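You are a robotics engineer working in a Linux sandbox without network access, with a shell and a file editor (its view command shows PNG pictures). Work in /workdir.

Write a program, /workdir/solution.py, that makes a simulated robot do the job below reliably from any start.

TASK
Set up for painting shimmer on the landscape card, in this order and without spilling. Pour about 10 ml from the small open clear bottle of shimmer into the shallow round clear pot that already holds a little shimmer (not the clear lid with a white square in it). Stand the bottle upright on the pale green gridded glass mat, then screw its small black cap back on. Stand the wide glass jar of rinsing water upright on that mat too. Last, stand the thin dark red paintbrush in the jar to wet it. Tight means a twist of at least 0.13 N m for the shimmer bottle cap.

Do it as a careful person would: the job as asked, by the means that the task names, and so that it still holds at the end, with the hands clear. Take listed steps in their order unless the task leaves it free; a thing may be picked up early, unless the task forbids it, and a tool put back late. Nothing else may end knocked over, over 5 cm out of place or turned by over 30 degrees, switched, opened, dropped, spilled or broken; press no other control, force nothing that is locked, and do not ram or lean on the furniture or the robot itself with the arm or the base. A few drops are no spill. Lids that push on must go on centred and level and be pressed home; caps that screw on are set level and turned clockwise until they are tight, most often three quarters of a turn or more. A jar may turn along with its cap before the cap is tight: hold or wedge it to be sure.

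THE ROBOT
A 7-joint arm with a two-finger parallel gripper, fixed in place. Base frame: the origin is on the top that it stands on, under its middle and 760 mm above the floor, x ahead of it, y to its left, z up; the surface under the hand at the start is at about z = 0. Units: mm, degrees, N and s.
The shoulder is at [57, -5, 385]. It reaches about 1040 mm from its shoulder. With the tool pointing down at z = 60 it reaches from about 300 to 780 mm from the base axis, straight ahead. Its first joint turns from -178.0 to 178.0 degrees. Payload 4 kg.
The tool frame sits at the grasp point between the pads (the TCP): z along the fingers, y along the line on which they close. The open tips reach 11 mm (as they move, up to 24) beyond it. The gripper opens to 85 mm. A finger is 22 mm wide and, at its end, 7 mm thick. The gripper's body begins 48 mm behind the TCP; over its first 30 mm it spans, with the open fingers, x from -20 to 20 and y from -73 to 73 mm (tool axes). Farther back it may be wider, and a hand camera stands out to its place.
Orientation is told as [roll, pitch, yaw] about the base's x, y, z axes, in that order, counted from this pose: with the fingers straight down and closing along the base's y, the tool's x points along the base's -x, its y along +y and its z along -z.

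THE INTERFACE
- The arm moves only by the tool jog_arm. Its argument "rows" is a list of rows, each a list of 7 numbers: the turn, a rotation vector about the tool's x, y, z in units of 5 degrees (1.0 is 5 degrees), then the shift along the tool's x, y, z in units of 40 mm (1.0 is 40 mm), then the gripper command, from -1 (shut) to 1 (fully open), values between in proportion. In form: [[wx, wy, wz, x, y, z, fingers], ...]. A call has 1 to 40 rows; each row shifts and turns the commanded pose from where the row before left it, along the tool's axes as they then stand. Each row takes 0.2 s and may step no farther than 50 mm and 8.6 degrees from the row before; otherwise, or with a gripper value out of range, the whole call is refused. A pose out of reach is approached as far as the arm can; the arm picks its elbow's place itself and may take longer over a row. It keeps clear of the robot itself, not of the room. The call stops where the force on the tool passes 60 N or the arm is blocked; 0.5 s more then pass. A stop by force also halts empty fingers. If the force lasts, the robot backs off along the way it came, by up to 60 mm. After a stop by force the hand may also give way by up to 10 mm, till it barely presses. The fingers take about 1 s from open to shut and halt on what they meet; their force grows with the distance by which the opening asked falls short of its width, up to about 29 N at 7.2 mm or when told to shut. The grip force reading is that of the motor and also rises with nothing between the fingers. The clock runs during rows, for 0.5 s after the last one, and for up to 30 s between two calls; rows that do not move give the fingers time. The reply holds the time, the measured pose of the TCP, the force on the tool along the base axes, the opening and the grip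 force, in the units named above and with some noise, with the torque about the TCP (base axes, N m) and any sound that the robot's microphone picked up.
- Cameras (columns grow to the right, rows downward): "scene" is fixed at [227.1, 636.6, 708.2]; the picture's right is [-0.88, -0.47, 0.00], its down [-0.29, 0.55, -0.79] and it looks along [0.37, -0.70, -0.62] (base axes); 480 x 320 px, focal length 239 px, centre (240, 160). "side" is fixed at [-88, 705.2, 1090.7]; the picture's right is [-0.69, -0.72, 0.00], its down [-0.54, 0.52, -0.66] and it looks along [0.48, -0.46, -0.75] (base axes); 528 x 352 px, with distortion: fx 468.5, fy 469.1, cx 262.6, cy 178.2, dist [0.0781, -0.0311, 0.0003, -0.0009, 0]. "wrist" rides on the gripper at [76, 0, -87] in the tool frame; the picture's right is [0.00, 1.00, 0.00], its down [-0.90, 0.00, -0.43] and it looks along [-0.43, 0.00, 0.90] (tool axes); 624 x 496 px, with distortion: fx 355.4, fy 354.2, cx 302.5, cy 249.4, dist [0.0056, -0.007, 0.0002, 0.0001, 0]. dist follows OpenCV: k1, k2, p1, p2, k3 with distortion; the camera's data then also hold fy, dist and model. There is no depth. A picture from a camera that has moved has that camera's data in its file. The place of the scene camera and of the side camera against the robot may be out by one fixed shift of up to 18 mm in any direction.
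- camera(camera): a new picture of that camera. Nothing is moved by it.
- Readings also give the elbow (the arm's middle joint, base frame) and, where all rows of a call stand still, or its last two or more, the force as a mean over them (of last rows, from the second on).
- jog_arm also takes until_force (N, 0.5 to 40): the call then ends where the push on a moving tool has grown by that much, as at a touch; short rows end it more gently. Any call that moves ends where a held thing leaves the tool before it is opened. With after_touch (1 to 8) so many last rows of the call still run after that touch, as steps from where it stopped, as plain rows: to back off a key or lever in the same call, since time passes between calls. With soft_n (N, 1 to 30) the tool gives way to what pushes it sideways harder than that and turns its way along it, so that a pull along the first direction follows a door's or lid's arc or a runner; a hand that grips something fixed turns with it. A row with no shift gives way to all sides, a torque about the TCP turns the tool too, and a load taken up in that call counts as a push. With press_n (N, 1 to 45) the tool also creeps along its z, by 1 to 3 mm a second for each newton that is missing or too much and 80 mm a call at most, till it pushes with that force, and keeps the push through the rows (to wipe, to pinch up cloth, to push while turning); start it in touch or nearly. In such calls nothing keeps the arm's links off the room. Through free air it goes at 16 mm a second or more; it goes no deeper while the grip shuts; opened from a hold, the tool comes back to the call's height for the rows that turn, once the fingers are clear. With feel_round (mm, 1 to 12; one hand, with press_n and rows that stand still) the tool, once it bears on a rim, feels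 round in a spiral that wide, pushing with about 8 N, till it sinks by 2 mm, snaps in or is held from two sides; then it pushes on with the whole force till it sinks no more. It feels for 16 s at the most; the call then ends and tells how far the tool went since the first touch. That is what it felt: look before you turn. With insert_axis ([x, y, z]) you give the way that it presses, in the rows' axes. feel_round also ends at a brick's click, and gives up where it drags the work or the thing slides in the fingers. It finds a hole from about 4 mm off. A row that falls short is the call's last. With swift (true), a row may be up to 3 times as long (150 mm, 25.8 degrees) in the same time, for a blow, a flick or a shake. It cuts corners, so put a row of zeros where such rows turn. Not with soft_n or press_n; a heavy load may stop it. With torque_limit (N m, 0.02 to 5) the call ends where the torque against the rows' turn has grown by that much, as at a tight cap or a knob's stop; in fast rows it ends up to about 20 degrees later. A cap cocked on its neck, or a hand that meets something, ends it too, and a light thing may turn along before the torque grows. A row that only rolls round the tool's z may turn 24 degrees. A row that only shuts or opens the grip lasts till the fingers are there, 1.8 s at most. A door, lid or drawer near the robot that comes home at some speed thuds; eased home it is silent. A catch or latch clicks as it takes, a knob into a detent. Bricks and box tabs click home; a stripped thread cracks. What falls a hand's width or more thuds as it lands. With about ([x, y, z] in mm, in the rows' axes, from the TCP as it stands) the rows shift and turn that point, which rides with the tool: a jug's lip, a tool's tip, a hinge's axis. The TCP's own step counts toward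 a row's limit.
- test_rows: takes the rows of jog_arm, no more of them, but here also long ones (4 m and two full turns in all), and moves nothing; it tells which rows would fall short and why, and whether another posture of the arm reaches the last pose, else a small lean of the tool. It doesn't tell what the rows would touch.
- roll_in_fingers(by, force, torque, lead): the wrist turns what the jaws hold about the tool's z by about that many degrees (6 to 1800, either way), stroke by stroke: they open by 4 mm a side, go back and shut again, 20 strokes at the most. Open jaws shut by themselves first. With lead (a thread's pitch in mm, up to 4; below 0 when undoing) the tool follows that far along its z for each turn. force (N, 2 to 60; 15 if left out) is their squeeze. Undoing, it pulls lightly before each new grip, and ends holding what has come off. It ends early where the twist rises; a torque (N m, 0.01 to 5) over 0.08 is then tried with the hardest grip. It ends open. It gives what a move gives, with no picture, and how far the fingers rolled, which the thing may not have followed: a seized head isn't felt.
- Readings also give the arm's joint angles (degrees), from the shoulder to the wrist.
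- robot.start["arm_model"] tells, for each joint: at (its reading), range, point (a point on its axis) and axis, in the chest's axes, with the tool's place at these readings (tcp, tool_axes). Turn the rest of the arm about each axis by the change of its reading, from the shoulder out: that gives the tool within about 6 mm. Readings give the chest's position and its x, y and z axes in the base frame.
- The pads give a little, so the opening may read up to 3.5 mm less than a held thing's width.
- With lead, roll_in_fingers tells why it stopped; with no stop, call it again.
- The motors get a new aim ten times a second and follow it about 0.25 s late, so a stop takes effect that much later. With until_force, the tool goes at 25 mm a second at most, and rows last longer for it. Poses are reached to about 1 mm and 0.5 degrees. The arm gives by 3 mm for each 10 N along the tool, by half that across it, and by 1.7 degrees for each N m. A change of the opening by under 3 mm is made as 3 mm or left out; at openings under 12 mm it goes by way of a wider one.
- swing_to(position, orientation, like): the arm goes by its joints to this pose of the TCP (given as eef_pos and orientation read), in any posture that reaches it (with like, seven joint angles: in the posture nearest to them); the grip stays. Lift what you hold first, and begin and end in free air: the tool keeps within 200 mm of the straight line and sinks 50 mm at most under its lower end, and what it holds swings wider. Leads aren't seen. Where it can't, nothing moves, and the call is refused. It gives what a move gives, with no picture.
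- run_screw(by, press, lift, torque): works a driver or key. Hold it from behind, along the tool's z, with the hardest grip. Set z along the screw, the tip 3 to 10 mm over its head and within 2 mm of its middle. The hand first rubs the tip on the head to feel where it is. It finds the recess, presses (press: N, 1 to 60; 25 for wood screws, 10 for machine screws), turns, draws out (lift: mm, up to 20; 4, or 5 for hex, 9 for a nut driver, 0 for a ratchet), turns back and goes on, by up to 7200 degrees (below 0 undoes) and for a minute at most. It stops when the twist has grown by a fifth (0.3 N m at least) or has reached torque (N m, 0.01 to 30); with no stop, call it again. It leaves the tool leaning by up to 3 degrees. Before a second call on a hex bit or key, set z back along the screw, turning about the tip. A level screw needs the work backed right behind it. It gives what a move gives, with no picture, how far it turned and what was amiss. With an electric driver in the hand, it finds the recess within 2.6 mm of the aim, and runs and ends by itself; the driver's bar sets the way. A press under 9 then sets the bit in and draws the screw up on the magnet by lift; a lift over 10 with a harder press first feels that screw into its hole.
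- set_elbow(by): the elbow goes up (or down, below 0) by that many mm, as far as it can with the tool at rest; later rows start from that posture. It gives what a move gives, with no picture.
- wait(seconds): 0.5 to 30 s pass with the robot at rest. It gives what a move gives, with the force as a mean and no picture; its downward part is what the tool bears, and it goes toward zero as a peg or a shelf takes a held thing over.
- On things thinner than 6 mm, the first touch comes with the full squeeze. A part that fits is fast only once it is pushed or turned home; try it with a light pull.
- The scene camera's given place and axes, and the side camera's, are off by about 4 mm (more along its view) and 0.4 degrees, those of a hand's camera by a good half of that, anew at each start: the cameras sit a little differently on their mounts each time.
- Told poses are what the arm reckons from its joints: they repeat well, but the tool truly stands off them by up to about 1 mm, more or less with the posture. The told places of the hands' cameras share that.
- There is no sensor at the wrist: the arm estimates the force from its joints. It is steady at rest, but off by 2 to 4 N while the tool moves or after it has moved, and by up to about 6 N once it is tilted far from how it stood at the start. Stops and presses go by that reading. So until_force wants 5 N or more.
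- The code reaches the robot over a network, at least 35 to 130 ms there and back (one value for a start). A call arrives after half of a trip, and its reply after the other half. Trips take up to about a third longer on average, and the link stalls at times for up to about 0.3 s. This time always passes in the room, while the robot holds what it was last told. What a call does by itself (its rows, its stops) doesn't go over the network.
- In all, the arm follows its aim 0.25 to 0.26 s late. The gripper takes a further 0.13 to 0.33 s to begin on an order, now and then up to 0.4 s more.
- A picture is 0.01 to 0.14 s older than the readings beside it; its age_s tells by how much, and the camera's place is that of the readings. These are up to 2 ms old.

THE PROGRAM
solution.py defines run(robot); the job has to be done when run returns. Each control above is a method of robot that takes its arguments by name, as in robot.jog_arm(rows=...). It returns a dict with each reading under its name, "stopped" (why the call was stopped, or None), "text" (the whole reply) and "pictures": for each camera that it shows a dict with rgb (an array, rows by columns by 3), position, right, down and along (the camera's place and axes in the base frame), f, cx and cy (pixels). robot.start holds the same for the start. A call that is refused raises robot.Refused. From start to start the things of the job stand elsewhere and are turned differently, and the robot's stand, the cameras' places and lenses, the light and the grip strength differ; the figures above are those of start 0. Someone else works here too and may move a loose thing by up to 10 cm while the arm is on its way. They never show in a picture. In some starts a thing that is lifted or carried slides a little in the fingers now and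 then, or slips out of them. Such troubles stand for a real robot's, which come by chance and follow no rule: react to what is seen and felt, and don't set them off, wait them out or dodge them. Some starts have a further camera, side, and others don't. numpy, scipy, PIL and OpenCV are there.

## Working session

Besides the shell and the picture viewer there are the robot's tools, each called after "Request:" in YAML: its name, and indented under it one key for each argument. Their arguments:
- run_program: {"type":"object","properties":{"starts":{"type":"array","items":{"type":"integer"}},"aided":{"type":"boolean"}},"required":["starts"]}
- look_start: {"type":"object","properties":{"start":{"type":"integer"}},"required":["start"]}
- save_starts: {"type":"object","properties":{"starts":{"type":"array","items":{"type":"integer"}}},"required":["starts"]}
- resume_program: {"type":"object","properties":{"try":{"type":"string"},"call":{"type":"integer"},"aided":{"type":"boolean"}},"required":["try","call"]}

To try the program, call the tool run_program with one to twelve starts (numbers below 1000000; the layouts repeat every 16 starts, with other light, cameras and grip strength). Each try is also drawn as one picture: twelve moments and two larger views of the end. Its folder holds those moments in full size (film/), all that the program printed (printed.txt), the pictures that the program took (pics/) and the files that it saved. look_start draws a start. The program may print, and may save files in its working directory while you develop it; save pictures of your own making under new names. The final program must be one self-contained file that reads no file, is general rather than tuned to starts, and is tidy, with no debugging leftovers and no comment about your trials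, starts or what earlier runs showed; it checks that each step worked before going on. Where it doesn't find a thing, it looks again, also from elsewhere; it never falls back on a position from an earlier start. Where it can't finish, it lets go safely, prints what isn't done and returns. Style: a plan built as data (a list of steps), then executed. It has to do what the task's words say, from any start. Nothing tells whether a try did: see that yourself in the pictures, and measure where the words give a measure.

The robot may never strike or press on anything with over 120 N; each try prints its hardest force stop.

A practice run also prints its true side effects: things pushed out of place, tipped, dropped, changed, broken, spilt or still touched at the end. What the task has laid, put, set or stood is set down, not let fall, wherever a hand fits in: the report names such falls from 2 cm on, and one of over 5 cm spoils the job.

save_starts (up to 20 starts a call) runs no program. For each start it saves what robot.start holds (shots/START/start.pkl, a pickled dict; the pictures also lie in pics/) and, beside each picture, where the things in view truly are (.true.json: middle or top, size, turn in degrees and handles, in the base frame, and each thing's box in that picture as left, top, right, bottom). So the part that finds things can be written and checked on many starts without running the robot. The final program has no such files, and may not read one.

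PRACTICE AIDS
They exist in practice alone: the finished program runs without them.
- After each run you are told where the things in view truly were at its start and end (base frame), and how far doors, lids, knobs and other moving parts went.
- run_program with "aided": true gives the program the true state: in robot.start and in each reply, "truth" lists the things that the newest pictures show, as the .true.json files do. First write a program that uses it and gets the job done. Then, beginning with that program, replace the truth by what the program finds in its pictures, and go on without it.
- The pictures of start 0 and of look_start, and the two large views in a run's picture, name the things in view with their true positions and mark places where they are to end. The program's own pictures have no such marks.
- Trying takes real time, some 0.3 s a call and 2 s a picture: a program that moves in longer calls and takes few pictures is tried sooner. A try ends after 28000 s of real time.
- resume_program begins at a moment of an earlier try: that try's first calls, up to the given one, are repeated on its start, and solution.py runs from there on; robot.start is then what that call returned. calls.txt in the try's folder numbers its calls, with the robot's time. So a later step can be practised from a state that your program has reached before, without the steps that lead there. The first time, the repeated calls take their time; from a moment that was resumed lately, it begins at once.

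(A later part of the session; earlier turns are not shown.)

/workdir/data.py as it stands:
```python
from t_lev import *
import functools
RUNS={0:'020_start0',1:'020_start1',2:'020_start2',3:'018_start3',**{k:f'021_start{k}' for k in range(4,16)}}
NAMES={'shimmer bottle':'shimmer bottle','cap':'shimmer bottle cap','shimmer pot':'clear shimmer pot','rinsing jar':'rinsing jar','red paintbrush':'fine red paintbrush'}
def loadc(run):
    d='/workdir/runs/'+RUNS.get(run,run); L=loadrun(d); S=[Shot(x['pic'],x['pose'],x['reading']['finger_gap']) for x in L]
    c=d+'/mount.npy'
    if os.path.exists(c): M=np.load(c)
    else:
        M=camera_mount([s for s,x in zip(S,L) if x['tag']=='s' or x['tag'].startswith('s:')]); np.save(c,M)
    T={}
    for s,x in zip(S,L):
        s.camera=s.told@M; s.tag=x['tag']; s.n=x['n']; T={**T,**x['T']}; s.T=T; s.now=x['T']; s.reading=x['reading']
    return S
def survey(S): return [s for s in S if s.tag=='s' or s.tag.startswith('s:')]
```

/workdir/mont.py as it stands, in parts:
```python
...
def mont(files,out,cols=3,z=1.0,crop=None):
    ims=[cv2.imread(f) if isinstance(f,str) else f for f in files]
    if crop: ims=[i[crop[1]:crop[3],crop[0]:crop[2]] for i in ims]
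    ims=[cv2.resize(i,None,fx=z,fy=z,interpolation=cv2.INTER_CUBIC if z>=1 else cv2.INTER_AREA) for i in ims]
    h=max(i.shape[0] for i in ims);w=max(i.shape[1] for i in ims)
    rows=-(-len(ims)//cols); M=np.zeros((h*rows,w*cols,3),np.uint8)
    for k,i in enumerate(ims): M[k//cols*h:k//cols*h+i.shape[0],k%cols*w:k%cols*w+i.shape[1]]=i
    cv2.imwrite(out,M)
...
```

```bash
cd /workdir; cat dev.py t_lev.py mont.py notes.sh truthlib.py t_spot.py t_err.py; ls runs | tail -40; ls runs/021_start7 runs/021_start7/* | head -80; cat runs/021_start7/log.txt
```

```text
"development helpers: loads src parts, logs calls, saves pictures"
import glob,pickle,time,sys,os
for _f in sorted(glob.glob('/workdir/src/*.py')): exec(compile(open(_f).read(),_f,'exec'),globals())
class Spy:
    def __init__(s,robot,verbose=True):
        s._r=robot; s.start=robot.start; s.Refused=robot.Refused; s.n=0; s.last=robot.start; s.verbose=verbose; s.tag=''; s.truth={}
        s.note(robot.start)
    def note(s,l):
        for t in l.get('truth') or []: s.truth[t['name']]=t
    def __getattr__(s,name):
        def f(**k):
            l=getattr(s._r,name)(**k); s.n+=1; s.note(l)
            if name=='camera':
                c=k['camera']; pic=dict(l['pictures'][c]); pic.pop('rgb')
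                pickle.dump(dict(pic=pic,reading={a:b for a,b in s.last.items() if a in('eef_pos','orientation','finger_gap','time','joint angles')},truth=l.get('truth'),tag=s.tag),open(f'{s.n:03d}_{c}.pkl','wb'))
                if s.verbose: print(f'#{s.n} camera {c} {s.tag}')
            elif 'eef_pos' in l:
                s.last=l
                extra=[x for x in l['text'].split('\n') if not x.startswith(('time','eef','orient','wrist_f','moment','finger_gap','grip_f','joint','elbow','chest'))]
                if s.verbose: print(f'#{s.n}',name,{a:b for a,b in k.items() if a not in('rows','position','orientation','like')} or '',len(k.get('rows',[])),'t',l['time'],l['eef_pos'],l['orientation'],'F',l['wrist_force'],'M',l['moment'],'gap',l['finger_gap'],l['grip_force'],'q',[round(x) for x in l['joint angles']],*extra)
            elif s.verbose: print(f'#{s.n}',name,l['text'][:300])
            return l
        return f
    def pic(s,tag,cam='wrist'):
        s.tag=tag; l=s.camera(camera=cam); s.tag=''; return l
    def at(s,name):
        t=s.truth[name]; return np.array([*t['centre'][:2],t['foot_top_z'][0]],float)
    def show(s,*names):
        for n in names:
            t=s.truth.get(n); print('   TRUTH',n,t and (t['centre'],t['yaw'],t['tilt'],t['foot_top_z'],{k:v for k,v in t.items() if k not in('name','centre','size','yaw','tilt','foot_top_z')}))
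def loadrun(d,cam='wrist'):
    out=[]
    pngs=sorted(glob.glob(f'{d}/pics/*_{cam}.png'),key=lambda f:int(os.path.basename(f).split('_')[0]))
    pk=sorted(glob.glob(f'{d}/*_{cam}.pkl')); pngs=pngs[len(pngs)-len(pk):]
    for f,png in zip(pk,pngs):
        x=pickle.load(open(f,'rb')); x['n']=int(os.path.basename(f).split('_')[0])
        x['pic']['rgb']=cv2.imread(png)[...,::-1].copy()
        r=x['reading']; x['pose']=frame(r['eef_pos'],Rotation.from_euler('xyz',r['orientation'],degrees=True).as_matrix()@FINGERS_DOWN)
        x['T']={t['name']:t for t in x['truth'] or []}
        out.append(x)
    return out

def sheet(d,tags,cols=3,z=1.0,crop=None,cam='wrist',out='/workdir/tmp/m.png',gam=1.0):
    from mont import mont
    if os.path.exists(out): os.remove(out)
    L=loadrun(d,cam); ims=[]
    for t in tags:
        for x in L:
            if x['tag']==t or x['n']==t:
                i=x['pic']['rgb'][...,::-1]
                if crop: i=i[crop[1]:crop[3],crop[0]:crop[2]]
                i=cv2.resize((255*(i/255.)**gam).astype(np.uint8),None,fx=z,fy=z,interpolation=cv2.INTER_CUBIC if z>=1 else cv2.INTER_AREA)
                cv2.putText(i,f"{x['n']} {x['tag']}",(4,14),0,.5,(0,255,255)); ims.append(i)
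    mont(ims,out,cols)
def crops(d,tags,name,half=45,out='/workdir/tmp/m.png',cols=4,px=440,gam=0.8,dz=0,show=True):
    "crops round a true thing, scaled alike"
    from cam0 import View as V
    from mont import mont
    ims=[]
    for x in loadrun(d) if isinstance(d,str) else d:
        if (tags is None or x['tag'] in tags or x['n'] in tags) and name in x['T']:
            v=V(x['pic']); c=np.array(x['T'][name]['centre'])+dz*UP; w=unit(c-v.o); rt=unit(np.cross(w,UP)) if abs(w[2])<.97 else v.A[0]; dn=np.cross(w,rt)
            a,b=np.meshgrid(np.linspace(-half,half,px),np.linspace(-half,half,px))
            i=(255*(v.sample(c+a[...,None]*rt+b[...,None]*dn)/255.)**gam).astype(np.uint8)[...,::-1].copy()
            cv2.putText(i,f"{x['n']} {x['tag']}",(4,14),0,.5,(0,255,255)); ims.append(i)
    if show: mont(ims,out,cols)
    return ims
from dev import *
from mont import mont
def load(d):
    L=loadrun(d); S=[Shot(x['pic'],x['pose'],x['reading']['finger_gap']) for x in L]
    M=camera_mount([s for s,x in zip(S,L) if x['tag']=='s'] or S[:10])
    T={}
    for s,x in zip(S,L):
        s.camera=s.told@M; s.tag=x['tag']; s.n=x['n']; T={**T,**x['T']}; s.T=T; s.reading=x['reading']
    return S
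def foot(s,n):
    t=s.T[n]; return np.array([*t['centre'][:2],t['foot_top_z'][0]],float)
def crop(s,c,half=45,px=450,rings=(),chan=None,gam=.8):
    w=unit(c-s.eye); rt=unit(np.cross(w,UP)); dn=np.cross(w,rt)
    a,b=np.meshgrid(np.linspace(-half,half,px),np.linspace(-half,half,px)); P=c+a[...,None]*rt+b[...,None]*dn
    pix=s.project(P).astype(np.float32)
    if chan is None: im=(255*(cv2.remap(s.rgb,pix,None,cv2.INTER_CUBIC)/255.)**gam).astype(np.uint8)[...,::-1].copy()
    else: im=cv2.applyColorMap(np.clip((cv2.remap(blurred(s.tones[...,1],.7),pix,None,cv2.INTER_CUBIC)+.08)/.3*255,0,255).astype(np.uint8),cv2.COLORMAP_TURBO)
    for f,r,z,col in rings:
        Q=f+z*UP+r*along(np.arange(0,360,12.)); d=Q-s.eye; Q=s.eye+d*(((c-s.eye)@w)/(d@w))[:,None]-c
        for q in Q: cv2.circle(im,(int((q@rt/half+1)/2*(px-1)+.5),int((q@dn/half+1)/2*(px-1)+.5)),1,col,-1)
    cv2.putText(im,f'{s.n} {s.tag}',(4,14),0,.5,(0,255,255)); return im
if __name__=='__main__':
    S=load(sys.argv[1]); ims=[]; ns=[int(x) for x in sys.argv[2].split(',')]
    for ch in (None,1):
      for s in S:
        if s.n in ns:
            f=foot(s,'shimmer bottle'); ims.append(crop(s,f+37*UP,42,300 if len(ns)>4 else 440,[(f,18,0,(0,0,255)),(f,17,44 if f[2]<3 else 34,(255,0,0)),(f,9.2,74,(0,255,0))] if ch else [],ch))
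    mont(ims,'tmp/m.png',len(ns))
import cv2,numpy as np,sys
def mont(files,out,cols=3,z=1.0,crop=None):
    ims=[cv2.imread(f) if isinstance(f,str) else f for f in files]
    if crop: ims=[i[crop[1]:crop[3],crop[0]:crop[2]] for i in ims]
    ims=[cv2.resize(i,None,fx=z,fy=z,interpolation=cv2.INTER_CUBIC if z>=1 else cv2.INTER_AREA) for i in ims]
    h=max(i.shape[0] for i in ims);w=max(i.shape[1] for i in ims)
    rows=-(-len(ims)//cols); M=np.zeros((h*rows,w*cols,3),np.uint8)
    for k,i in enumerate(ims): M[k//cols*h:k//cols*h+i.shape[0],k%cols*w:k%cols*w+i.shape[1]]=i
    cv2.imwrite(out,M)
if __name__=='__main__':
    crop=[int(x) for x in sys.argv[4].split(',')] if ',' in sys.argv[4] else None
    mont(sys.argv[5 if crop else 4:],sys.argv[1],int(sys.argv[2]),float(sys.argv[3]),crop)
for d in "$@"; do echo "== $d"; grep -E "NOTE|HELD|MOVED|leant|hear|sound" $d/log.txt | cut -c1-150| tr '\n' ';' | sed 's/  / /g; s/shimmer //g; s/HELD//g; s/NOTE//g; s/  / /g'; echo; tail -1 $d/log.txt; done
import json,glob,pickle,numpy as np
def truth(s):
    T={}
    for f in glob.glob(f'/workdir/shots/{s}/pics/*.true.json'):
        for t in json.load(open(f))['things']:
            T.setdefault(t['name'],t)
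    return T
def start(s): return pickle.load(open(f'/workdir/shots/{s}/start.pkl','rb'))
from data import *
LK={'shimmer bottle':(BOTTLE,('pour/bottle','pour:fetch','stand_bottle/','screw_cap/bottle')),'cap':(CAP,('screw_cap/cap','screw_cap:fetch')),'shimmer pot':(POT,('pour/pot',)),'rinsing jar':(JAR,('stand_jar/','stand_jar:fetch','wet_brush/jar')),'red paintbrush':(None,('wet_brush/p','wet_brush:fetch'))}
def groups(S,tags):
    G=[]
    for i,s in enumerate(S):
        if s.tag.startswith(tags):
            if G and S[i-1].tag==s.tag and 'fetch' not in s.tag: G[-1].append(s)
            else: G.append([s])
    return G
def deskof(k,S):
    V=survey(S); mat=find_mat(V,np.array(V[-1].T['glass craft mat']['centre']),300); return Desk(V,mat,np.array([57,-5,0.]))
if __name__=='__main__':
  for k in RUNS:
    S=loadc(k); desk=deskof(k,S)
    for name in sys.argv[1].split(','):
        lk,tags=LK[name]; out=[]
        for G in [survey(S)]+groups(S,tags):
            f=foot(G[-1],NAMES[name]); DEBUG.clear(); sv=len(G)>5
            if lk:
                p=find_round(G,lk,desk,desk.mat.centre if sv else f+[5,-4,0],600 if sv else 130)
                tr=[d for d in DEBUG if apart(d[2],f)<8]; fa=max([d[0]*d[1] for d in DEBUG if apart(d[2],f)>12],default=0)
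                out.append(('%.2fx%.2f'%(tr[0][0],tr[0][1]) if tr else 'MISS')+' f%.2f'%fa+('' if p is not None and apart(p,f)<8 else ' BAD'))
            else:
                r=find_brush(G,desk,desk.mat.centre if sv else f+[5,-4,0],600 if sv else 30,7.5); y=G[-1].T[NAMES[name]]['yaw']+180
                d=[d for d in DEBUG if apart(d[4],f)<30]
                out.append(('a%.0f'%wrap(r[1]-y) if r else 'MISS')+' '+str([np.round(x[2:4],2).tolist() for x in d]))
        print(name[-6:].replace(' ','_'),k,' | '.join(out))
from t_spot import *
np.set_printoptions(suppress=True,linewidth=200)
A={}
for k in RUNS:
    S=loadc(k); row=[]
    for name,(lk,tags) in LK.items():
        if lk is None: continue
        for G in groups(S,tags):
            f=foot(G[-1],NAMES[name]); f[2]=5*(f[2]>2.5)
            if G[-1].T[NAMES[name]]['tilt']>2: continue
            p,m=fit_edges(G,lk.edges,frame(f),np.eye(3)[:2],6); e=p[:3,3]-f; row.append(e[:2].round(1).tolist())
            v=along(heading_of(f-G[0].eye)); A.setdefault((name,G[0].tag.replace(':view',':close_views')),[]).append([e[0],e[1],e@v,e@np.cross(UP,v),m])
    print(k,row)
for key,v in A.items(): print(key,len(v),np.mean(v,0).round(2),np.std(v,0).round(2))
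002_start1
003_start1
004_start1
005_start1
006_start17
008_start0
008_start3
009_start3
010_start3
011_start3
012_start3
013_start3
014_start3
015_start3
016_start3
017_start3
018_start0
018_start3
019_start3
020_start0
020_start1
020_start2
020_start4
021_start10
021_start11
021_start12
021_start13
021_start14
021_start15
021_start4
021_start5
021_start6
021_start7
021_start8
021_start9
022_start10
runs/021_start7/002_wrist.pkl
runs/021_start7/004_wrist.pkl
runs/021_start7/006_wrist.pkl
runs/021_start7/008_wrist.pkl
runs/021_start7/010_wrist.pkl
runs/021_start7/012_wrist.pkl
runs/021_start7/016_wrist.pkl
runs/021_start7/018_wrist.pkl
runs/021_start7/020_wrist.pkl
runs/021_start7/022_wrist.pkl
runs/021_start7/024_wrist.pkl
runs/021_start7/026_wrist.pkl
runs/021_start7/028_wrist.pkl
runs/021_start7/032_wrist.pkl
runs/021_start7/037_wrist.pkl
runs/021_start7/040_wrist.pkl
runs/021_start7/042_wrist.pkl
runs/021_start7/044_wrist.pkl
runs/021_start7/048_wrist.pkl
runs/021_start7/050_wrist.pkl
runs/021_start7/052_wrist.pkl
runs/021_start7/060_wrist.pkl
runs/021_start7/062_wrist.pkl
runs/021_start7/064_wrist.pkl
runs/021_start7/068_wrist.pkl
runs/021_start7/073_wrist.pkl
runs/021_start7/076_wrist.pkl
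runs/021_start7/078_wrist.pkl
runs/021_start7/081_wrist.pkl
runs/021_start7/084_wrist.pkl
runs/021_start7/087_wrist.pkl
runs/021_start7/090_wrist.pkl
runs/021_start7/093_wrist.pkl
runs/021_start7/094_wrist.pkl
runs/021_start7/098_wrist.pkl
runs/021_start7/106_wrist.pkl
runs/021_start7/113_wrist.pkl
runs/021_start7/118_wrist.pkl
runs/021_start7/120_wrist.pkl
runs/021_start7/122_wrist.pkl
runs/021_start7/129_wrist.pkl
runs/021_start7/131_wrist.pkl
runs/021_start7/133_wrist.pkl
runs/021_start7/135_wrist.pkl
runs/021_start7/139_wrist.pkl
runs/021_start7/144_wrist.pkl
runs/021_start7/calls.txt
runs/021_start7/film.png
runs/021_start7/log.txt
runs/021_start7/mount.npy
runs/021_start7/printed.txt
runs/021_start7/solution.py
runs/021_start7/state_failed.pkl
runs/021_start7/state_pour.pkl
runs/021_start7/state_screw_cap.pkl
runs/021_start7/state_stand_bottle.pkl
runs/021_start7/state_survey.pkl
runs/021_start7/trace.txt

runs/021_start7:
002_wrist.pkl
004_wrist.pkl
006_wrist.pkl
008_wrist.pkl
010_wrist.pkl
012_wrist.pkl
016_wrist.pkl
018_wrist.pkl
020_wrist.pkl
022_wrist.pkl
024_wrist.pkl
026_wrist.pkl
028_wrist.pkl
032_wrist.pkl
037_wrist.pkl
040_wrist.pkl
042_wrist.pkl
044_wrist.pkl
048_wrist.pkl
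050_wrist.pkl
#1 jog_arm  10 t 3.3 [343.7, 428.6, 304.1] [-0.1, -7.5, -58.8] F [2.1, -1.8, 0.7] M [0.32, 0.46, 0.04] gap 85.0 0.1 q [66, 35, 10, 77, 1, 71, 64]
#2 camera wrist s:views
#3 jog_arm  16 t 7.2 [371.2, 386.4, 210.8] [-0.1, -2.4, 51.2] F [0.2, -0.5, 2.3] M [0.16, 0.23, -0.01] gap 85.0 0.1 q [37, 38, -22, 94, 18, 48, 165]
#4 camera wrist s:views
#5 jog_arm  12 t 10.3 [515.9, 334.8, 265.7] [0.0, 32.8, -18.7] F [0.4, 1.2, -0.6] M [-0.08, 0.13, 0.1] gap 85.0 0.0 q [19, 62, -19, 40, -8, 101, 130]
#6 camera wrist s:views
#7 jog_arm  22 t 15.4 [120.9, 357.6, 364.9] [-0.1, -15.2, -173.7] F [0.2, 1.9, 2.6] M [-0.12, 0.15, -0.03] gap 85.0 0.0 q [74, 14, 6, 100, -15, 74, -56]
#8 camera wrist s:views
#9 jog_arm  8 t 17.7 [173.9, 542.4, 364.6] [-0.2, -15.1, 141.3] F [1.6, -0.4, 1.6] M [0.12, 0.16, 0.04] gap 85.0 0.1 q [78, 31, 14, 74, -23, 72, -99]
#10 camera wrist s:views
#11 jog_arm  8 t 20.0 [342.5, 634.5, 364.5] [0.2, -15.3, 96.1] F [1.0, 0.0, 1.2] M [-0.07, 0.2, 0.01] gap 85.0 0.1 q [71, 48, 26, 44, -30, 80, -136]
#12 camera wrist s:views
#13 jog_arm  9 t 22.7 [288.4, 376.7, 260.5] [0.1, -15.4, 96.2] F [1.8, 1.7, 1.1] M [-0.26, 0.35, 0.09] gap 85.0 0.2 q [69, 22, 24, 113, -32, 40, -107]
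#14 swing_to  0 t 33.7 [349.4, 359.9, 261.0] [-0.1, -15.3, 51.3] F [0.2, -0.4, 0.6] M [0.0, 0.33, -0.07] gap 85.0 0.1 q [77, 23, 34, 113, 154, -34, 24]
#15 jog_arm  9 t 36.3 [528.1, 579.7, 364.8] [-0.1, -15.3, 51.2] F [1.9, 0.1, -0.7] M [-0.02, 0.35, -0.03] gap 85.0 0.0 q [58, 58, 38, 25, 145, -86, 8]
#16 camera wrist s:views
#17 jog_arm  8 t 38.6 [619.8, 411.5, 365.3] [0.2, -15.3, 5.9] F [3.1, 0.4, 1.3] M [0.01, 0.71, -0.01] gap 85.0 0.1 q [56, 52, 51, 45, 147, -80, -17]
#18 camera wrist s:views
#19 jog_arm  8 t 40.9 [564.9, 227.1, 365.8] [0.3, -15.2, -39.1] F [1.2, 0.5, 0.1] M [0.05, 0.33, 0.14] gap 85.0 0.0 q [65, 42, 66, 75, 152, -74, -44]
#20 camera wrist s:views
#21 jog_arm  8 t 43.2 [396.6, 135.0, 364.8] [-0.1, -15.5, -83.7] F [1.5, 0.7, 1.4] M [-0.08, 0.44, 0.05] gap 85.0 0.0 q [88, 38, 91, 101, 157, -78, -77]
#22 camera wrist s:views
#23 jog_arm  13 t 49.0 [526.4, 266.6, 195.8] [0.0, -5.1, 1.1] F [0.4, -1.2, 0.1] M [0.16, 0.14, 0.14] gap 85.0 0.0 q [56, 46, 42, 91, 145, -52, -2]
#24 camera wrist pour/pot:close_views
#25 jog_arm  14 t 53.2 [270.5, 643.9, 169.4] [0.0, -25.2, 56.7] F [0.7, -0.8, 0.8] M [0.12, 0.32, 0.16] gap 85.0 0.1 q [92, 52, 29, 84, 148, -27, 5]
#26 camera wrist pour/bottle:close_views
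#27 jog_arm  12 t 56.4 [329.3, 647.2, 168.8] [-0.1, -25.2, 131.6] F [0.4, -0.9, -0.7] M [0.17, 0.1, -0.16] gap 85.0 0.0 q [56, 62, -2, 54, 154, -60, 87]
#28 camera wrist pour/bottle:close_views
#29 jog_arm  9 t 62.7 [210.5, 395.0, 279.6] [-0.3, -25.3, 131.6] F [-0.6, 1.3, 1.9] M [-0.17, -0.02, -0.06] gap 85.0 0.1 q [46, 22, -7, 112, 148, -46, 102]
#30 swing_to  0 t 72.5 [333.1, 511.9, 340.5] [0.1, 44.9, -99.2] F [2.4, 0.4, -0.2] M [-0.03, 0.51, 0.16] gap 85.0 0.1 q [84, 25, 44, 114, 93, -39, -78]
#31 jog_arm  8 t 74.6 [288.6, 625.7, 92.8] [0.1, 45.0, -99.2] F [-1.0, 2.6, 0.3] M [-0.26, 0.09, -0.22] gap 85.0 0.0 q [89, 64, 37, 105, 44, -45, -52]
< truncated lines 305-328 >
...112.1 [519.7, 224.3, 52.4] [0.1, -37.9, -89.8] F [0.4, -0.5, 2.2] M [0.38, 0.18, -0.05] gap 36.3 29.1 q [70, 94, 81, 66, 128, -85, -99] mean force: [0.36, -0.53, 2.22]
#50 camera wrist pour:pour
  HELD shimmer bottle [-1.   0.2 -0.5] 83 83
#51 jog_arm  23 t 117.4 [519.9, 250.1, 73.4] [0.3, 45.0, -90.0] F [1.8, 0.7, -0.1] M [0.02, 0.27, 0.02] gap 36.3 29.6 q [35, 73, 50, 104, 79, -89, -24]
#52 camera wrist pour:pour
  HELD shimmer bottle [-0.6  0.   0.1] 0 0
#53 jog_arm  4 t 119.0 [519.9, 250.4, 92.6] [0.3, 44.8, -89.9] F [0.6, 0.8, 0.0] M [-0.05, 0.16, -0.09] gap 36.3 30.0 q [36, 70, 51, 104, 81, -89, -25]
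#54 jog_arm  9 t 121.4 [432.9, 277.7, 63.7] [0.2, 44.9, -90.0] F [1.6, 1.6, -0.4] M [-0.08, 0.3, 0.16] gap 36.3 29.3 q [43, 72, 48, 119, 73, -88, -13]
#55 jog_arm {'until_force': 6.0} 9 t 123.9 [432.6, 277.9, 44.3] [0.2, 44.8, -90.0] F [1.4, 0.2, 0.4] M [0.16, 0.27, 0.12] gap 36.3 30.1 q [42, 74, 46, 118, 71, -88, -12] stopped in row 9: the force on the tool changed by as much as was asked; the commanded pose now lies on the row's line, as far along as the tool got
#56 jog_arm  1 t 125.4 [432.6, 277.9, 44.3] [0.3, 44.8, -90.0] F [1.7, 0.3, -0.1] M [0.15, 0.26, 0.11] gap 70.6 0.0 q [42, 74, 46, 118, 71, -88, -12] mean force: [1.71, 0.36, 0.06]
#57 jog_arm  6 t 127.2 [432.7, 217.7, 105.4] [0.3, 44.8, -90.0] F [0.3, 2.6, -0.3] M [-0.22, 0.2, -0.12] gap 70.6 0.0 q [36, 68, 53, 122, 83, -92, -9]
#58 jog_arm  1 t 128.6 [432.9, 217.8, 105.1] [0.3, 44.8, -90.0] F [0.3, 2.2, -1.2] M [-0.1, 0.17, -0.13] gap 85.0 0.1 q [36, 68, 53, 122, 83, -92, -9] mean force: [0.33, 2.35, -1.2]
#59 jog_arm  17 t 132.6 [384.8, 276.8, 174.6] [-0.1, -25.2, 1.4] F [0.4, 2.2, -1.3] M [-0.31, 0.07, -0.05] gap 85.0 0.1 q [104, 61, 83, 128, 98, -44, 27]
#60 camera wrist stand_bottle/bottle:close_views
#61 jog_arm  15 t 136.6 [442.2, 230.6, 174.3] [0.1, -25.3, 101.0] F [0.5, 1.1, 1.0] M [-0.1, 0.27, 0.06] gap 85.0 0.2 q [55, 55, 67, 112, 103, -80, 149]
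#62 camera wrist stand_bottle/bottle:close_views
#63 jog_arm  11 t 140.1 [543.4, 218.3, 137.1] [0.1, 30.6, 63.8] F [1.6, 0.1, 0.9] M [0.15, 0.38, 0.01] gap 85.0 0.1 q [56, 83, 80, 54, 128, -101, 62]
#64 camera wrist screw_cap/cap:close_views
#65 jog_arm  8 t 143.6 [304.5, 251.7, 293.5] [0.0, 30.3, 63.9] F [1.0, -1.1, 1.2] M [0.47, 0.17, -0.09] gap 85.0 0.1 q [92, 64, 90, 90, 144, -104, 66]
#66 swing_to  0 t 155.8 [298.3, 296.1, 249.7] [0.2, -0.1, -163.5] F [1.5, 0.1, -0.3] M [0.09, 0.31, 0.1] gap 85.0 0.1 q [97, 34, 67, 114, -37, 58, 5]
#67 jog_arm  9 t 158.9 [500.0, 131.4, 111.3] [0.0, 0.1, -163.4] F [1.2, 0.7, 0.6] M [-0.04, 0.24, -0.03] gap 85.0 0.1 q [47, 53, 48, 105, -53, 48, 46]
#68 camera wrist screw_cap:fetch
#69 jog_arm  1 t 161.2 [499.5, 129.9, 111.1] [0.0, 0.1, -163.4] F [2.2, -0.1, 1.8] M [0.06, 0.4, 0.02] gap 50.3 0.0 q [46, 53, 48, 106, -54, 48, 46] mean force: [1.39, 0.73, 0.8]
#70 jog_arm  2 t 162.2 [499.6, 129.9, 51.2] [0.1, 0.0, -163.4] F [1.6, -0.5, 0.8] M [0.08, 0.37, 0.07] gap 50.3 0.0 q [44, 59, 43, 105, -60, 42, 51]
#71 jog_arm {'until_force': 10} 6 t 163.9 [499.8, 129.8, 26.0] [0.0, 0.1, -163.4] F [2.1, 0.0, 1.2] M [-0.07, 0.52, 0.09] gap 50.3 0.0 q [42, 61, 40, 105, -63, 39, 53]
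#72 jog_arm  1 t 165.3 [500.0, 130.0, 25.8] [0.0, 0.1, -163.4] F [2.1, 0.0, 1.1] M [-0.08, 0.51, 0.09] gap 25.7 29.8 q [42, 61, 40, 105, -63, 39, 53] mean force: [2.13, 0.11, 1.15]
#73 camera wrist screw_cap:screw_cap
  HELD cap [ 0.3 -1.   0. ] 0 0
#74 jog_arm  4 t 166.9 [500.1, 129.8, 46.5] [0.0, 0.1, -163.4] F [0.6, -0.1, 1.4] M [-0.01, 0.19, -0.06] gap 25.7 29.9 q [43, 59, 42, 105, -60, 41, 51]
#75 jog_arm  17 t 170.8 [433.6, 276.3, 121.0] [0.1, 0.1, -163.4] F [1.3, 0.6, 1.1] M [-0.01, 0.22, 0.25] gap 25.7 29.3 q [67, 53, 50, 104, -53, 50, 25]
#76 camera wrist screw_cap:screw_cap
  HELD cap [-0.4 -0.9  0.2] 0 0
#77 jog_arm  1 t 171.7 [406.7, 268.5, 122.1] [0.0, 0.2, -163.4] F [1.1, 1.2, 1.1] M [-0.16, 0.33, 0.03] gap 25.7 29.3 q [69, 50, 49, 109, -53, 47, 26]
#78 camera wrist screw_cap:regrasp
  HELD cap [ 0.4 -0.4  0.3] 0 0
#79 jog_arm  8 t 174.0 [433.7, 276.4, 108.0] [0.1, 0.1, -163.5] F [1.1, 0.1, 0.8] M [-0.02, 0.27, 0.04] gap 25.7 29.9 q [67, 54, 49, 104, -54, 49, 26]
#80 jog_arm {'until_force': 6.0} 6 t 175.4 [434.3, 276.6, 104.8] [0.1, 0.1, -163.5] F [0.8, 1.0, 0.8] M [-0.18, 0.25, 0.11] gap 25.7 30.1 q [66, 54, 48, 104, -54, 48, 26] stopped in row 4: the force on the tool changed by as much as was asked; the commanded pose now lies on the row's line, as far along as the tool got
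#81 camera wrist screw_cap:regrasp
  HELD cap [-0.2 -0.5 -0. ] 0 0
  NOTE cap landed [ 1.3 -0.4 74. ]
#82 jog_arm  2 t 176.4 [432.5, 277.5, 107.9] [0.0, 0.2, -163.4] F [2.3, -0.2, 1.8] M [0.08, 0.44, 0.04] gap 25.7 29.4 q [67, 54, 48, 104, -54, 48, 26]
#83 jog_arm {'until_force': 6.0} 6 t 177.7 [432.7, 277.0, 104.8] [0.0, 0.1, -163.5] F [2.0, -0.3, 1.9] M [0.07, 0.5, 0.06] gap 25.7 30.0 q [66, 54, 48, 104, -54, 48, 26] stopped in row 4: the force on the tool changed by as much as was asked; the commanded pose now lies on the row's line, as far along as the tool got
#84 camera wrist screw_cap:regrasp
  HELD cap [-0.4 -1.2 -0. ] 0 0
  NOTE cap landed [-0.3  0.  74. ]
#85 jog_arm  2 t 178.8 [432.1, 277.8, 107.4] [0.1, 0.1, -163.4] F [1.3, 1.1, 1.6] M [-0.09, 0.4, 0.03] gap 25.7 29.9 q [67, 54, 48, 104, -54, 48, 26]
#86 jog_arm {'until_force': 6.0} 6 t 180.1 [432.8, 278.2, 104.7] [0.0, 0.1, -163.5] F [2.5, 0.1, 1.4] M [-0.02, 0.62, 0.01] gap 25.7 30.0 q [66, 54, 48, 104, -54, 48, 26] stopped in row 4: the force on the tool changed by as much as was asked; the commanded pose now lies on the row's line, as far along as the tool got
#87 camera wrist screw_cap:regrasp
  HELD cap [-0.5 -1.  -0.1] 0 0
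  NOTE cap landed [-0.2  1.2 73.9]
#88 jog_arm  2 t 181.2 [432.4, 276.1, 107.6] [0.0, 0.1, -163.5] F [0.1, -0.8, 2.5] M [0.11, 0.22, -0.02] gap 25.7 29.7 q [66, 53, 48, 104, -54, 48, 26]
#89 jog_arm {'until_force': 6.0} 6 t 182.6 [432.4, 276.3, 104.8] [0.0, 0.1, -163.4] F [1.0, -0.5, 2.1] M [0.02, 0.35, 0.05] gap 25.7 29.8 q [66, 54, 48, 104, -54, 47, 26] stopped in row 4: the force on the tool changed by as much as was asked; the commanded pose now lies on the row's line, as far along as the tool got
#90 camera wrist screw_cap:regrasp
  HELD cap [-0.2 -0.8 -0. ] 0 0
  NOTE cap landed [-0.6 -0.7 74. ]
#91 jog_arm  2 t 183.7 [433.6, 276.7, 107.3] [0.1, 0.1, -163.4] F [1.5, 1.0, -1.6] M [-0.21, 0.45, -0.01] gap 25.7 30.3 q [66, 54, 48, 104, -53, 48, 26]
#92 jog_arm {'until_force': 6.0} 6 t 185.4 [434.3, 277.3, 96.7] [0.0, 0.1, -163.5] F [1.9, 1.2, 2.0] M [-0.25, 0.47, 0.07] gap 25.7 30.4 q [65, 54, 46, 104, -54, 47, 26] stopped in row 6: the force on the tool changed by as much as was asked; the commanded pose now lies on the row's line, as far along as the tool got
#93 camera wrist screw_cap:regrasp
  HELD cap [-0.1 -0.8 -0.1] 0 0
  NOTE cap landed [ 1.3  0.3 65.9]
#94 camera wrist screw_cap:screw_cap
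  HELD cap [-0.1 -0.8 -0.1] 0 0
#95 jog_arm  1 t 187.0 [433.6, 276.9, 96.9] [0.0, 0.1, -163.5] F [2.1, 2.6, 1.1] M [-0.4, 0.5, 0.07] gap 45.6 0.0 q [65, 54, 46, 104, -54, 46, 26] mean force: [2.04, 2.28, 1.4]
#96 jog_arm  1 t 187.7 [433.6, 276.9, 96.9] [0.0, 0.1, -163.5] F [2.1, 2.6, 1.1] M [-0.4, 0.52, 0.08] gap 45.6 0.1 q [65, 54, 46, 104, -54, 46, 26]
#97 jog_arm  18 t 191.9 [433.3, 277.0, 97.1] [0.1, 0.0, -22.5] F [0.2, -0.5, 2.1] M [0.09, 0.13, -0.01] gap 45.6 0.0 q [44, 46, 12, 104, -16, 32, 136]
#98 camera wrist screw_cap:screw_cap
  HELD cap [-0.6  0.2  0.3] 0 0
#99 jog_arm  1 t 193.4 [433.6, 277.0, 96.9] [0.1, -0.1, -22.6] F [0.2, 1.2, 1.3] M [-0.16, 0.13, -0.01] gap 25.4 29.6 q [44, 46, 12, 103, -16, 32, 136] mean force: [0.21, 1.17, 1.36]
#100 jog_arm {'press_n': 12} 31 t 200.2 [433.5, 276.5, 95.3] [-0.1, 0.0, -172.5] F [-1.0, -0.1, 15.2] M [-0.08, -0.02, 0.02] gap 25.4 30.1 q [64, 53, 43, 104, -52, 45, 15]
#101 jog_arm {'press_n': 12} 31 t 207.0 [433.6, 276.3, 94.2] [0.3, 0.1, 37.7] F [1.2, -0.3, 11.7] M [0.03, 0.32, 0.03] gap 25.4 29.9 q [73, 64, 64, 104, -68, 61, -123]
#102 jog_arm {'press_n': 1} 6 t 208.8 [432.9, 276.0, 94.9] [0.3, 0.1, 37.7] F [2.4, 1.4, -1.1] M [-0.19, 0.51, 0.07] gap 25.4 29.1 q [73, 64, 64, 104, -68, 61, -123] mean force: [2.4, 0.66, 1.04]
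  NOTE cap turned 64.10057712131109
#103 jog_arm  1 t 210.1 [432.8, 276.1, 94.8] [0.3, 0.1, 37.7] F [2.4, 1.3, -1.1] M [-0.16, 0.51, 0.06] gap 45.6 0.1 q [73, 64, 64, 105, -68, 61, -123] mean force: [2.39, 1.41, -1.26]
#104 jog_arm  1 t 210.9 [432.5, 276.5, 96.5] [-0.2, 0.2, 37.7] F [-1.1, 0.2, 0.8] M [0.04, 0.05, 0.02] gap 45.6 0.0 q [74, 64, 64, 104, -68, 61, -124]
#105 jog_arm  39 t 219.3 [432.5, 276.0, 96.4] [0.2, -0.2, -32.1] F [0.6, -1.2, 1.1] M [0.25, 0.27, 0.0] gap 45.6 0.1 q [37, 46, 1, 104, -1, 30, 112]
#106 camera wrist screw_cap:screw_cap
  HELD cap [1.  0.5 1.6] 0 0
#107 jog_arm  1 t 220.8 [432.6, 276.5, 96.4] [0.2, -0.2, -32.1] F [0.6, -1.2, 0.1] M [0.23, 0.26, 0.03] gap 25.7 30.1 q [37, 46, 1, 104, -1, 30, 112] mean force: [0.62, -1.19, -0.01]
#108 jog_arm {'press_n': 12} 31 t 227.6 [432.8, 275.9, 96.0] [0.2, 0.0, 178.2] F [2.1, -0.6, 13.0] M [-0.1, 0.2, 0.21] gap 25.7 29.4 q [59, 50, 35, 104, -43, 40, -1]
#109 jog_arm {'press_n': 1} 6 t 229.3 [432.2, 275.9, 96.1] [0.2, 0.0, 178.1] F [-0.6, -0.8, 0.3] M [0.07, 0.0, 0.17] gap 25.7 29.6 q [59, 50, 35, 104, -43, 40, -1] mean force: [-0.28, -0.62, 1.07]
  NOTE cap turned 63.70106742578585
#110 jog_arm  1 t 230.9 [432.2, 275.9, 96.0] [0.2, 0.0, 178.1] F [-0.8, -0.7, -0.1] M [0.07, 0.01, 0.17] gap 44.9 0.1 q [59, 50, 35, 104, -43, 40, -1] mean force: [-0.7, -0.75, 0.13]
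#111 jog_arm  3 t 232.1 [432.4, 275.7, 118.0] [0.2, 0.0, 178.2] F [-0.1, 1.1, 0.5] M [-0.22, 0.12, 0.01] gap 44.9 0.2 q [60, 48, 36, 104, -41, 42, -3]
#112 jog_arm  24 t 237.5 [432.5, 275.8, 117.1] [-0.2, -0.1, -12.0] F [4.0, -1.6, 1.4] M [0.27, 0.62, 0.0] gap 44.9 0.0 q [32, 44, -8, 103, 10, 34, 123]
#113 camera wrist screw_cap:screw_cap
#114 jog_arm  1 t 239.2 [432.3, 276.3, 117.4] [-0.1, -0.1, -12.1] F [4.3, -1.5, 1.2] M [0.27, 0.65, -0.02] gap 3.1 0.0 q [32, 44, -8, 103, 10, 34, 123] mean force: [4.27, -1.52, 1.26]
#115 jog_arm {'until_force': 6.0} 6 t 240.9 [432.3, 276.3, 106.2] [-0.1, -0.1, -12.1] F [2.1, 1.2, 0.9] M [-0.05, 0.4, 0.09] gap 0.0 6.6 q [32, 45, -7, 103, 10, 32, 122] stopped in row 6: the force on the tool changed by as much as was asked; the commanded pose now lies on the row's line, as far along as the tool got
  NOTE cap top 101.2
#116 jog_arm {'press_n': 20} 6 t 243.2 [432.6, 277.0, 105.1] [0.1, 0.1, -12.0] F [0.7, 2.3, 19.3] M [0.06, 0.06, 0.12] gap 0.0 20.2 q [31, 46, -8, 103, 10, 32, 123] mean force: [1.13, 2.21, 18.69]
#117 jog_arm {'press_n': 38} 6 t 245.0 [432.4, 277.1, 104.9] [0.3, -0.1, -12.2] F [0.8, 2.8, 36.8] M [-0.07, 0.09, 0.12] gap 0.0 19.8 q [31, 46, -8, 103, 10, 32, 122] mean force: [0.62, 2.8, 37.47]
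#118 camera wrist screw_cap:screw_cap
#119 jog_arm {'press_n': 38} 16 t 248.8 [432.8, 276.0, 104.6] [0.1, 0.0, -52.0] F [1.5, -0.1, 37.9] M [0.06, 0.29, 0.22] gap 0.0 20.2 q [37, 45, 2, 103, -2, 32, 94]
#120 camera wrist screw_cap:screw_cap
#121 jog_arm {'press_n': 38} 16 t 252.7 [432.5, 275.6, 104.6] [0.1, 0.1, -91.9] F [2.0, -0.4, 39.5] M [0.04, 0.36, 0.25] gap 0.0 20.6 q [44, 45, 11, 104, -15, 32, 65]
#122 camera wrist screw_cap:screw_cap
#123 jog_arm {'press_n': 20} 6 t 254.6 [432.3, 275.9, 104.9] [-0.1, 0.0, -92.3] F [0.1, -0.3, 23.4] M [-0.1, 0.14, 0.08] gap 0.0 20.2 q [44, 45, 11, 103, -15, 33, 64] mean force: [1.06, -0.73, 21.48]
#124 jog_arm {'press_n': 1} 6 t 256.3 [432.2, 275.6, 105.7] [-0.2, -0.1, -92.3] F [0.3, -0.6, 0.4] M [0.12, 0.23, 0.05] gap 0.0 20.4 q [44, 45, 11, 103, -15, 33, 64] mean force: [0.4, -0.62, 1.14]
#125 jog_arm  3 t 257.2 [432.7, 276.2, 113.5] [-0.1, -0.1, -92.3] F [0.5, 0.5, 2.4] M [-0.04, 0.2, 0.01] gap 3.9 0.3 q [44, 44, 11, 103, -14, 34, 64] stopped in row 3: the held thing left the tool; the commanded pose is now the measured one
#126 jog_arm  3 t 258.6 [432.7, 275.9, 198.9] [-0.2, -0.1, -92.3] F [2.4, 0.1, 0.7] M [-0.07, 0.48, -0.08] gap 3.9 0.0 q [45, 35, 13, 100, -11, 46, 61]
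#127 jog_arm  1 t 260.6 [432.7, 276.0, 198.6] [-0.2, -0.1, -92.3] F [2.4, -0.1, 0.7] M [-0.05, 0.49, -0.08] gap 85.0 0.1 q [45, 35, 13, 100, -11, 46, 61] mean force: [2.45, -0.07, 0.76]
#128 jog_arm  23 t 265.8 [442.4, 229.4, 173.7] [-0.2, -25.4, 101.1] F [0.8, 2.0, 0.6] M [-0.2, 0.31, 0.05] gap 85.0 0.1 q [39, 42, 38, 112, -64, 57, -39]
#129 camera wrist screw_cap/bottle:close_views
#130 jog_arm  9 t 268.3 [403.3, 239.9, 174.4] [-0.1, -25.3, 51.1] F [2.2, 2.0, 0.8] M [-0.21, 0.5, 0.15] gap 85.0 0.1 q [57, 33, 39, 135, -102, 31, -58]
#131 camera wrist screw_cap/bottle:close_views
#132 jog_arm  15 t 272.5 [283.4, 721.8, 185.1] [0.0, -25.3, 78.5] F [1.9, 0.6, 0.3] M [-0.08, 0.44, 0.13] gap 85.0 0.1 q [89, 61, 42, 64, -56, 47, -142]
#133 camera wrist stand_jar/jar:close_views
#134 jog_arm  9 t 275.0 [322.7, 731.1, 184.9] [-0.2, -25.3, 128.9] F [1.3, 0.0, 1.1] M [-0.01, 0.21, 0.11] gap 85.0 0.0 q [66, 74, 27, 24, -51, 78, -103]
#135 camera wrist stand_jar/jar:close_views
#136 jog_arm  11 t 279.1 [216.1, 399.4, 280.2] [-0.4, -25.5, 128.9] F [-0.2, -0.1, 1.6] M [0.05, 0.0, -0.02] gap 85.0 0.1 q [73, 22, 29, 114, -47, 53, -66]
#137 swing_to  0 t 289.4 [140.4, 463.9, 352.5] [0.2, 48.2, -46.5] F [1.6, 0.1, -0.7] M [0.13, 0.26, 0.07] gap 85.0 0.0 q [49, 22, -2, 112, 120, -57, -58]
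#138 jog_arm  12 t 292.7 [337.4, 722.6, 109.0] [-0.2, 47.8, -47.0] F [-1.5, 0.3, 2.2] M [-0.1, -0.27, -0.19] gap 85.0 0.1 q [53, 82, 5, 31, 123, -70, -77]
#139 camera wrist stand_jar:fetch
#140 jog_arm  1 t 293.6 [337.1, 722.5, 109.7] [-0.2, 47.8, -47.0] F [-0.3, -0.6, 0.4] M [0.1, -0.04, -0.18] gap 85.0 0.0 q [53, 82, 5, 32, 123, -70, -77] mean force: [-0.61, -0.27, 0.99]
#141 jog_arm  2 t 294.6 [306.4, 754.6, 69.9] [-0.2, 47.8, -47.0] F [1.4, -1.0, 1.9] M [0.01, -0.06, -0.07] gap 85.0 0.1 q [56, 89, 6, 23, 122, -68, -81]
#142 jog_arm {'until_force': 10} 6 t 296.3 [293.2, 768.7, 52.4] [-0.2, 47.7, -47.0] F [0.3, 0.7, 0.5] M [-0.06, -0.15, 0.0] gap 85.0 0.0 q [58, 93, 6, 16, 122, -68, -84]
#143 jog_arm  1 t 298.0 [293.2, 768.8, 52.9] [-0.1, 48.2, -46.9] F [0.8, 0.4, 1.3] M [-0.05, -0.11, -0.02] gap 69.4 30.1 q [58, 93, 6, 16, 122, -68, -84] mean force: [0.53, 0.4, 1.24]
#144 camera wrist stand_jar:stand_jar
  HELD rinsing jar [0.  0.1 0. ] 0 0
#145 jog_arm  4 t 301.4 [293.3, 768.7, 72.3] [-0.1, 48.2, -47.0] F [0.1, -1.7, -2.2] M [0.2, 0.09, -0.4] gap 69.4 29.9 q [58, 90, 6, 20, 122, -68, -83]
#146 jog_arm  29 t 303.9 [354.3, 700.0, 142.6] [-0.3, 48.5, -47.2] F [1.9, -0.7, 2.2] M [-0.02, 0.17, -0.09] gap 10.9 1.2 q [51, 78, 4, 36, 124, -71, -75] stopped in row 9: the held thing left the tool; the commanded pose is now the measured one
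survey #22 35s; pour #52 137s; stand_bottle #62 16s; screw_cap #131 113s; FAILED stand the jar on the mat #146 Setback('the arm did not get through (stopped in row 9: the held thing left the tool; the commanded pose is now the measured one)')
```

View /workdir/runs/021_start7/film.png

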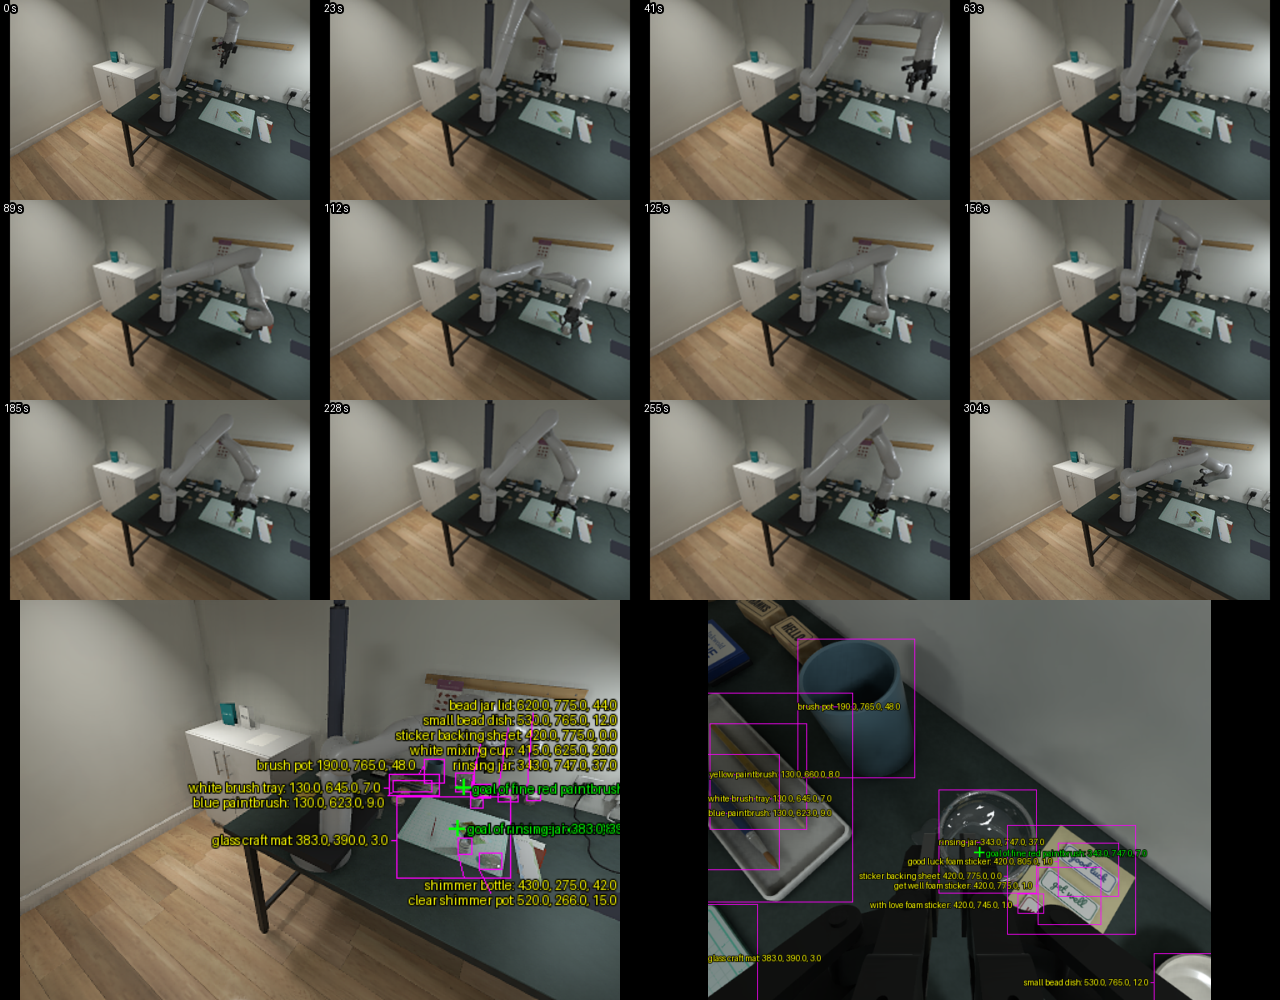

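```bash
cd /workdir; cat > t_capv.py <<'E'
from data import *
ims=[]
for k in (4,7,8,9,10,11,12,13):
    S=loadc(k)
    G=[s for s in S if s.tag in('screw_cap:regrasp',)]
    for s in G[:1]+G[-1:]:
        i=s.rgb[220:440,200:420,::-1]; i=cv2.resize((255*(i/255.)**.6).astype(np.uint8),None,fx=1.6,fy=1.6,interpolation=cv2.INTER_CUBIC); cv2.putText(i,f'{k} {s.n}',(4,14),0,.5,(0,255,255)); ims.append(i)
mont(ims,'tmp/m.png',4)
E
python t_capv.py
```

```text
(no output)
```

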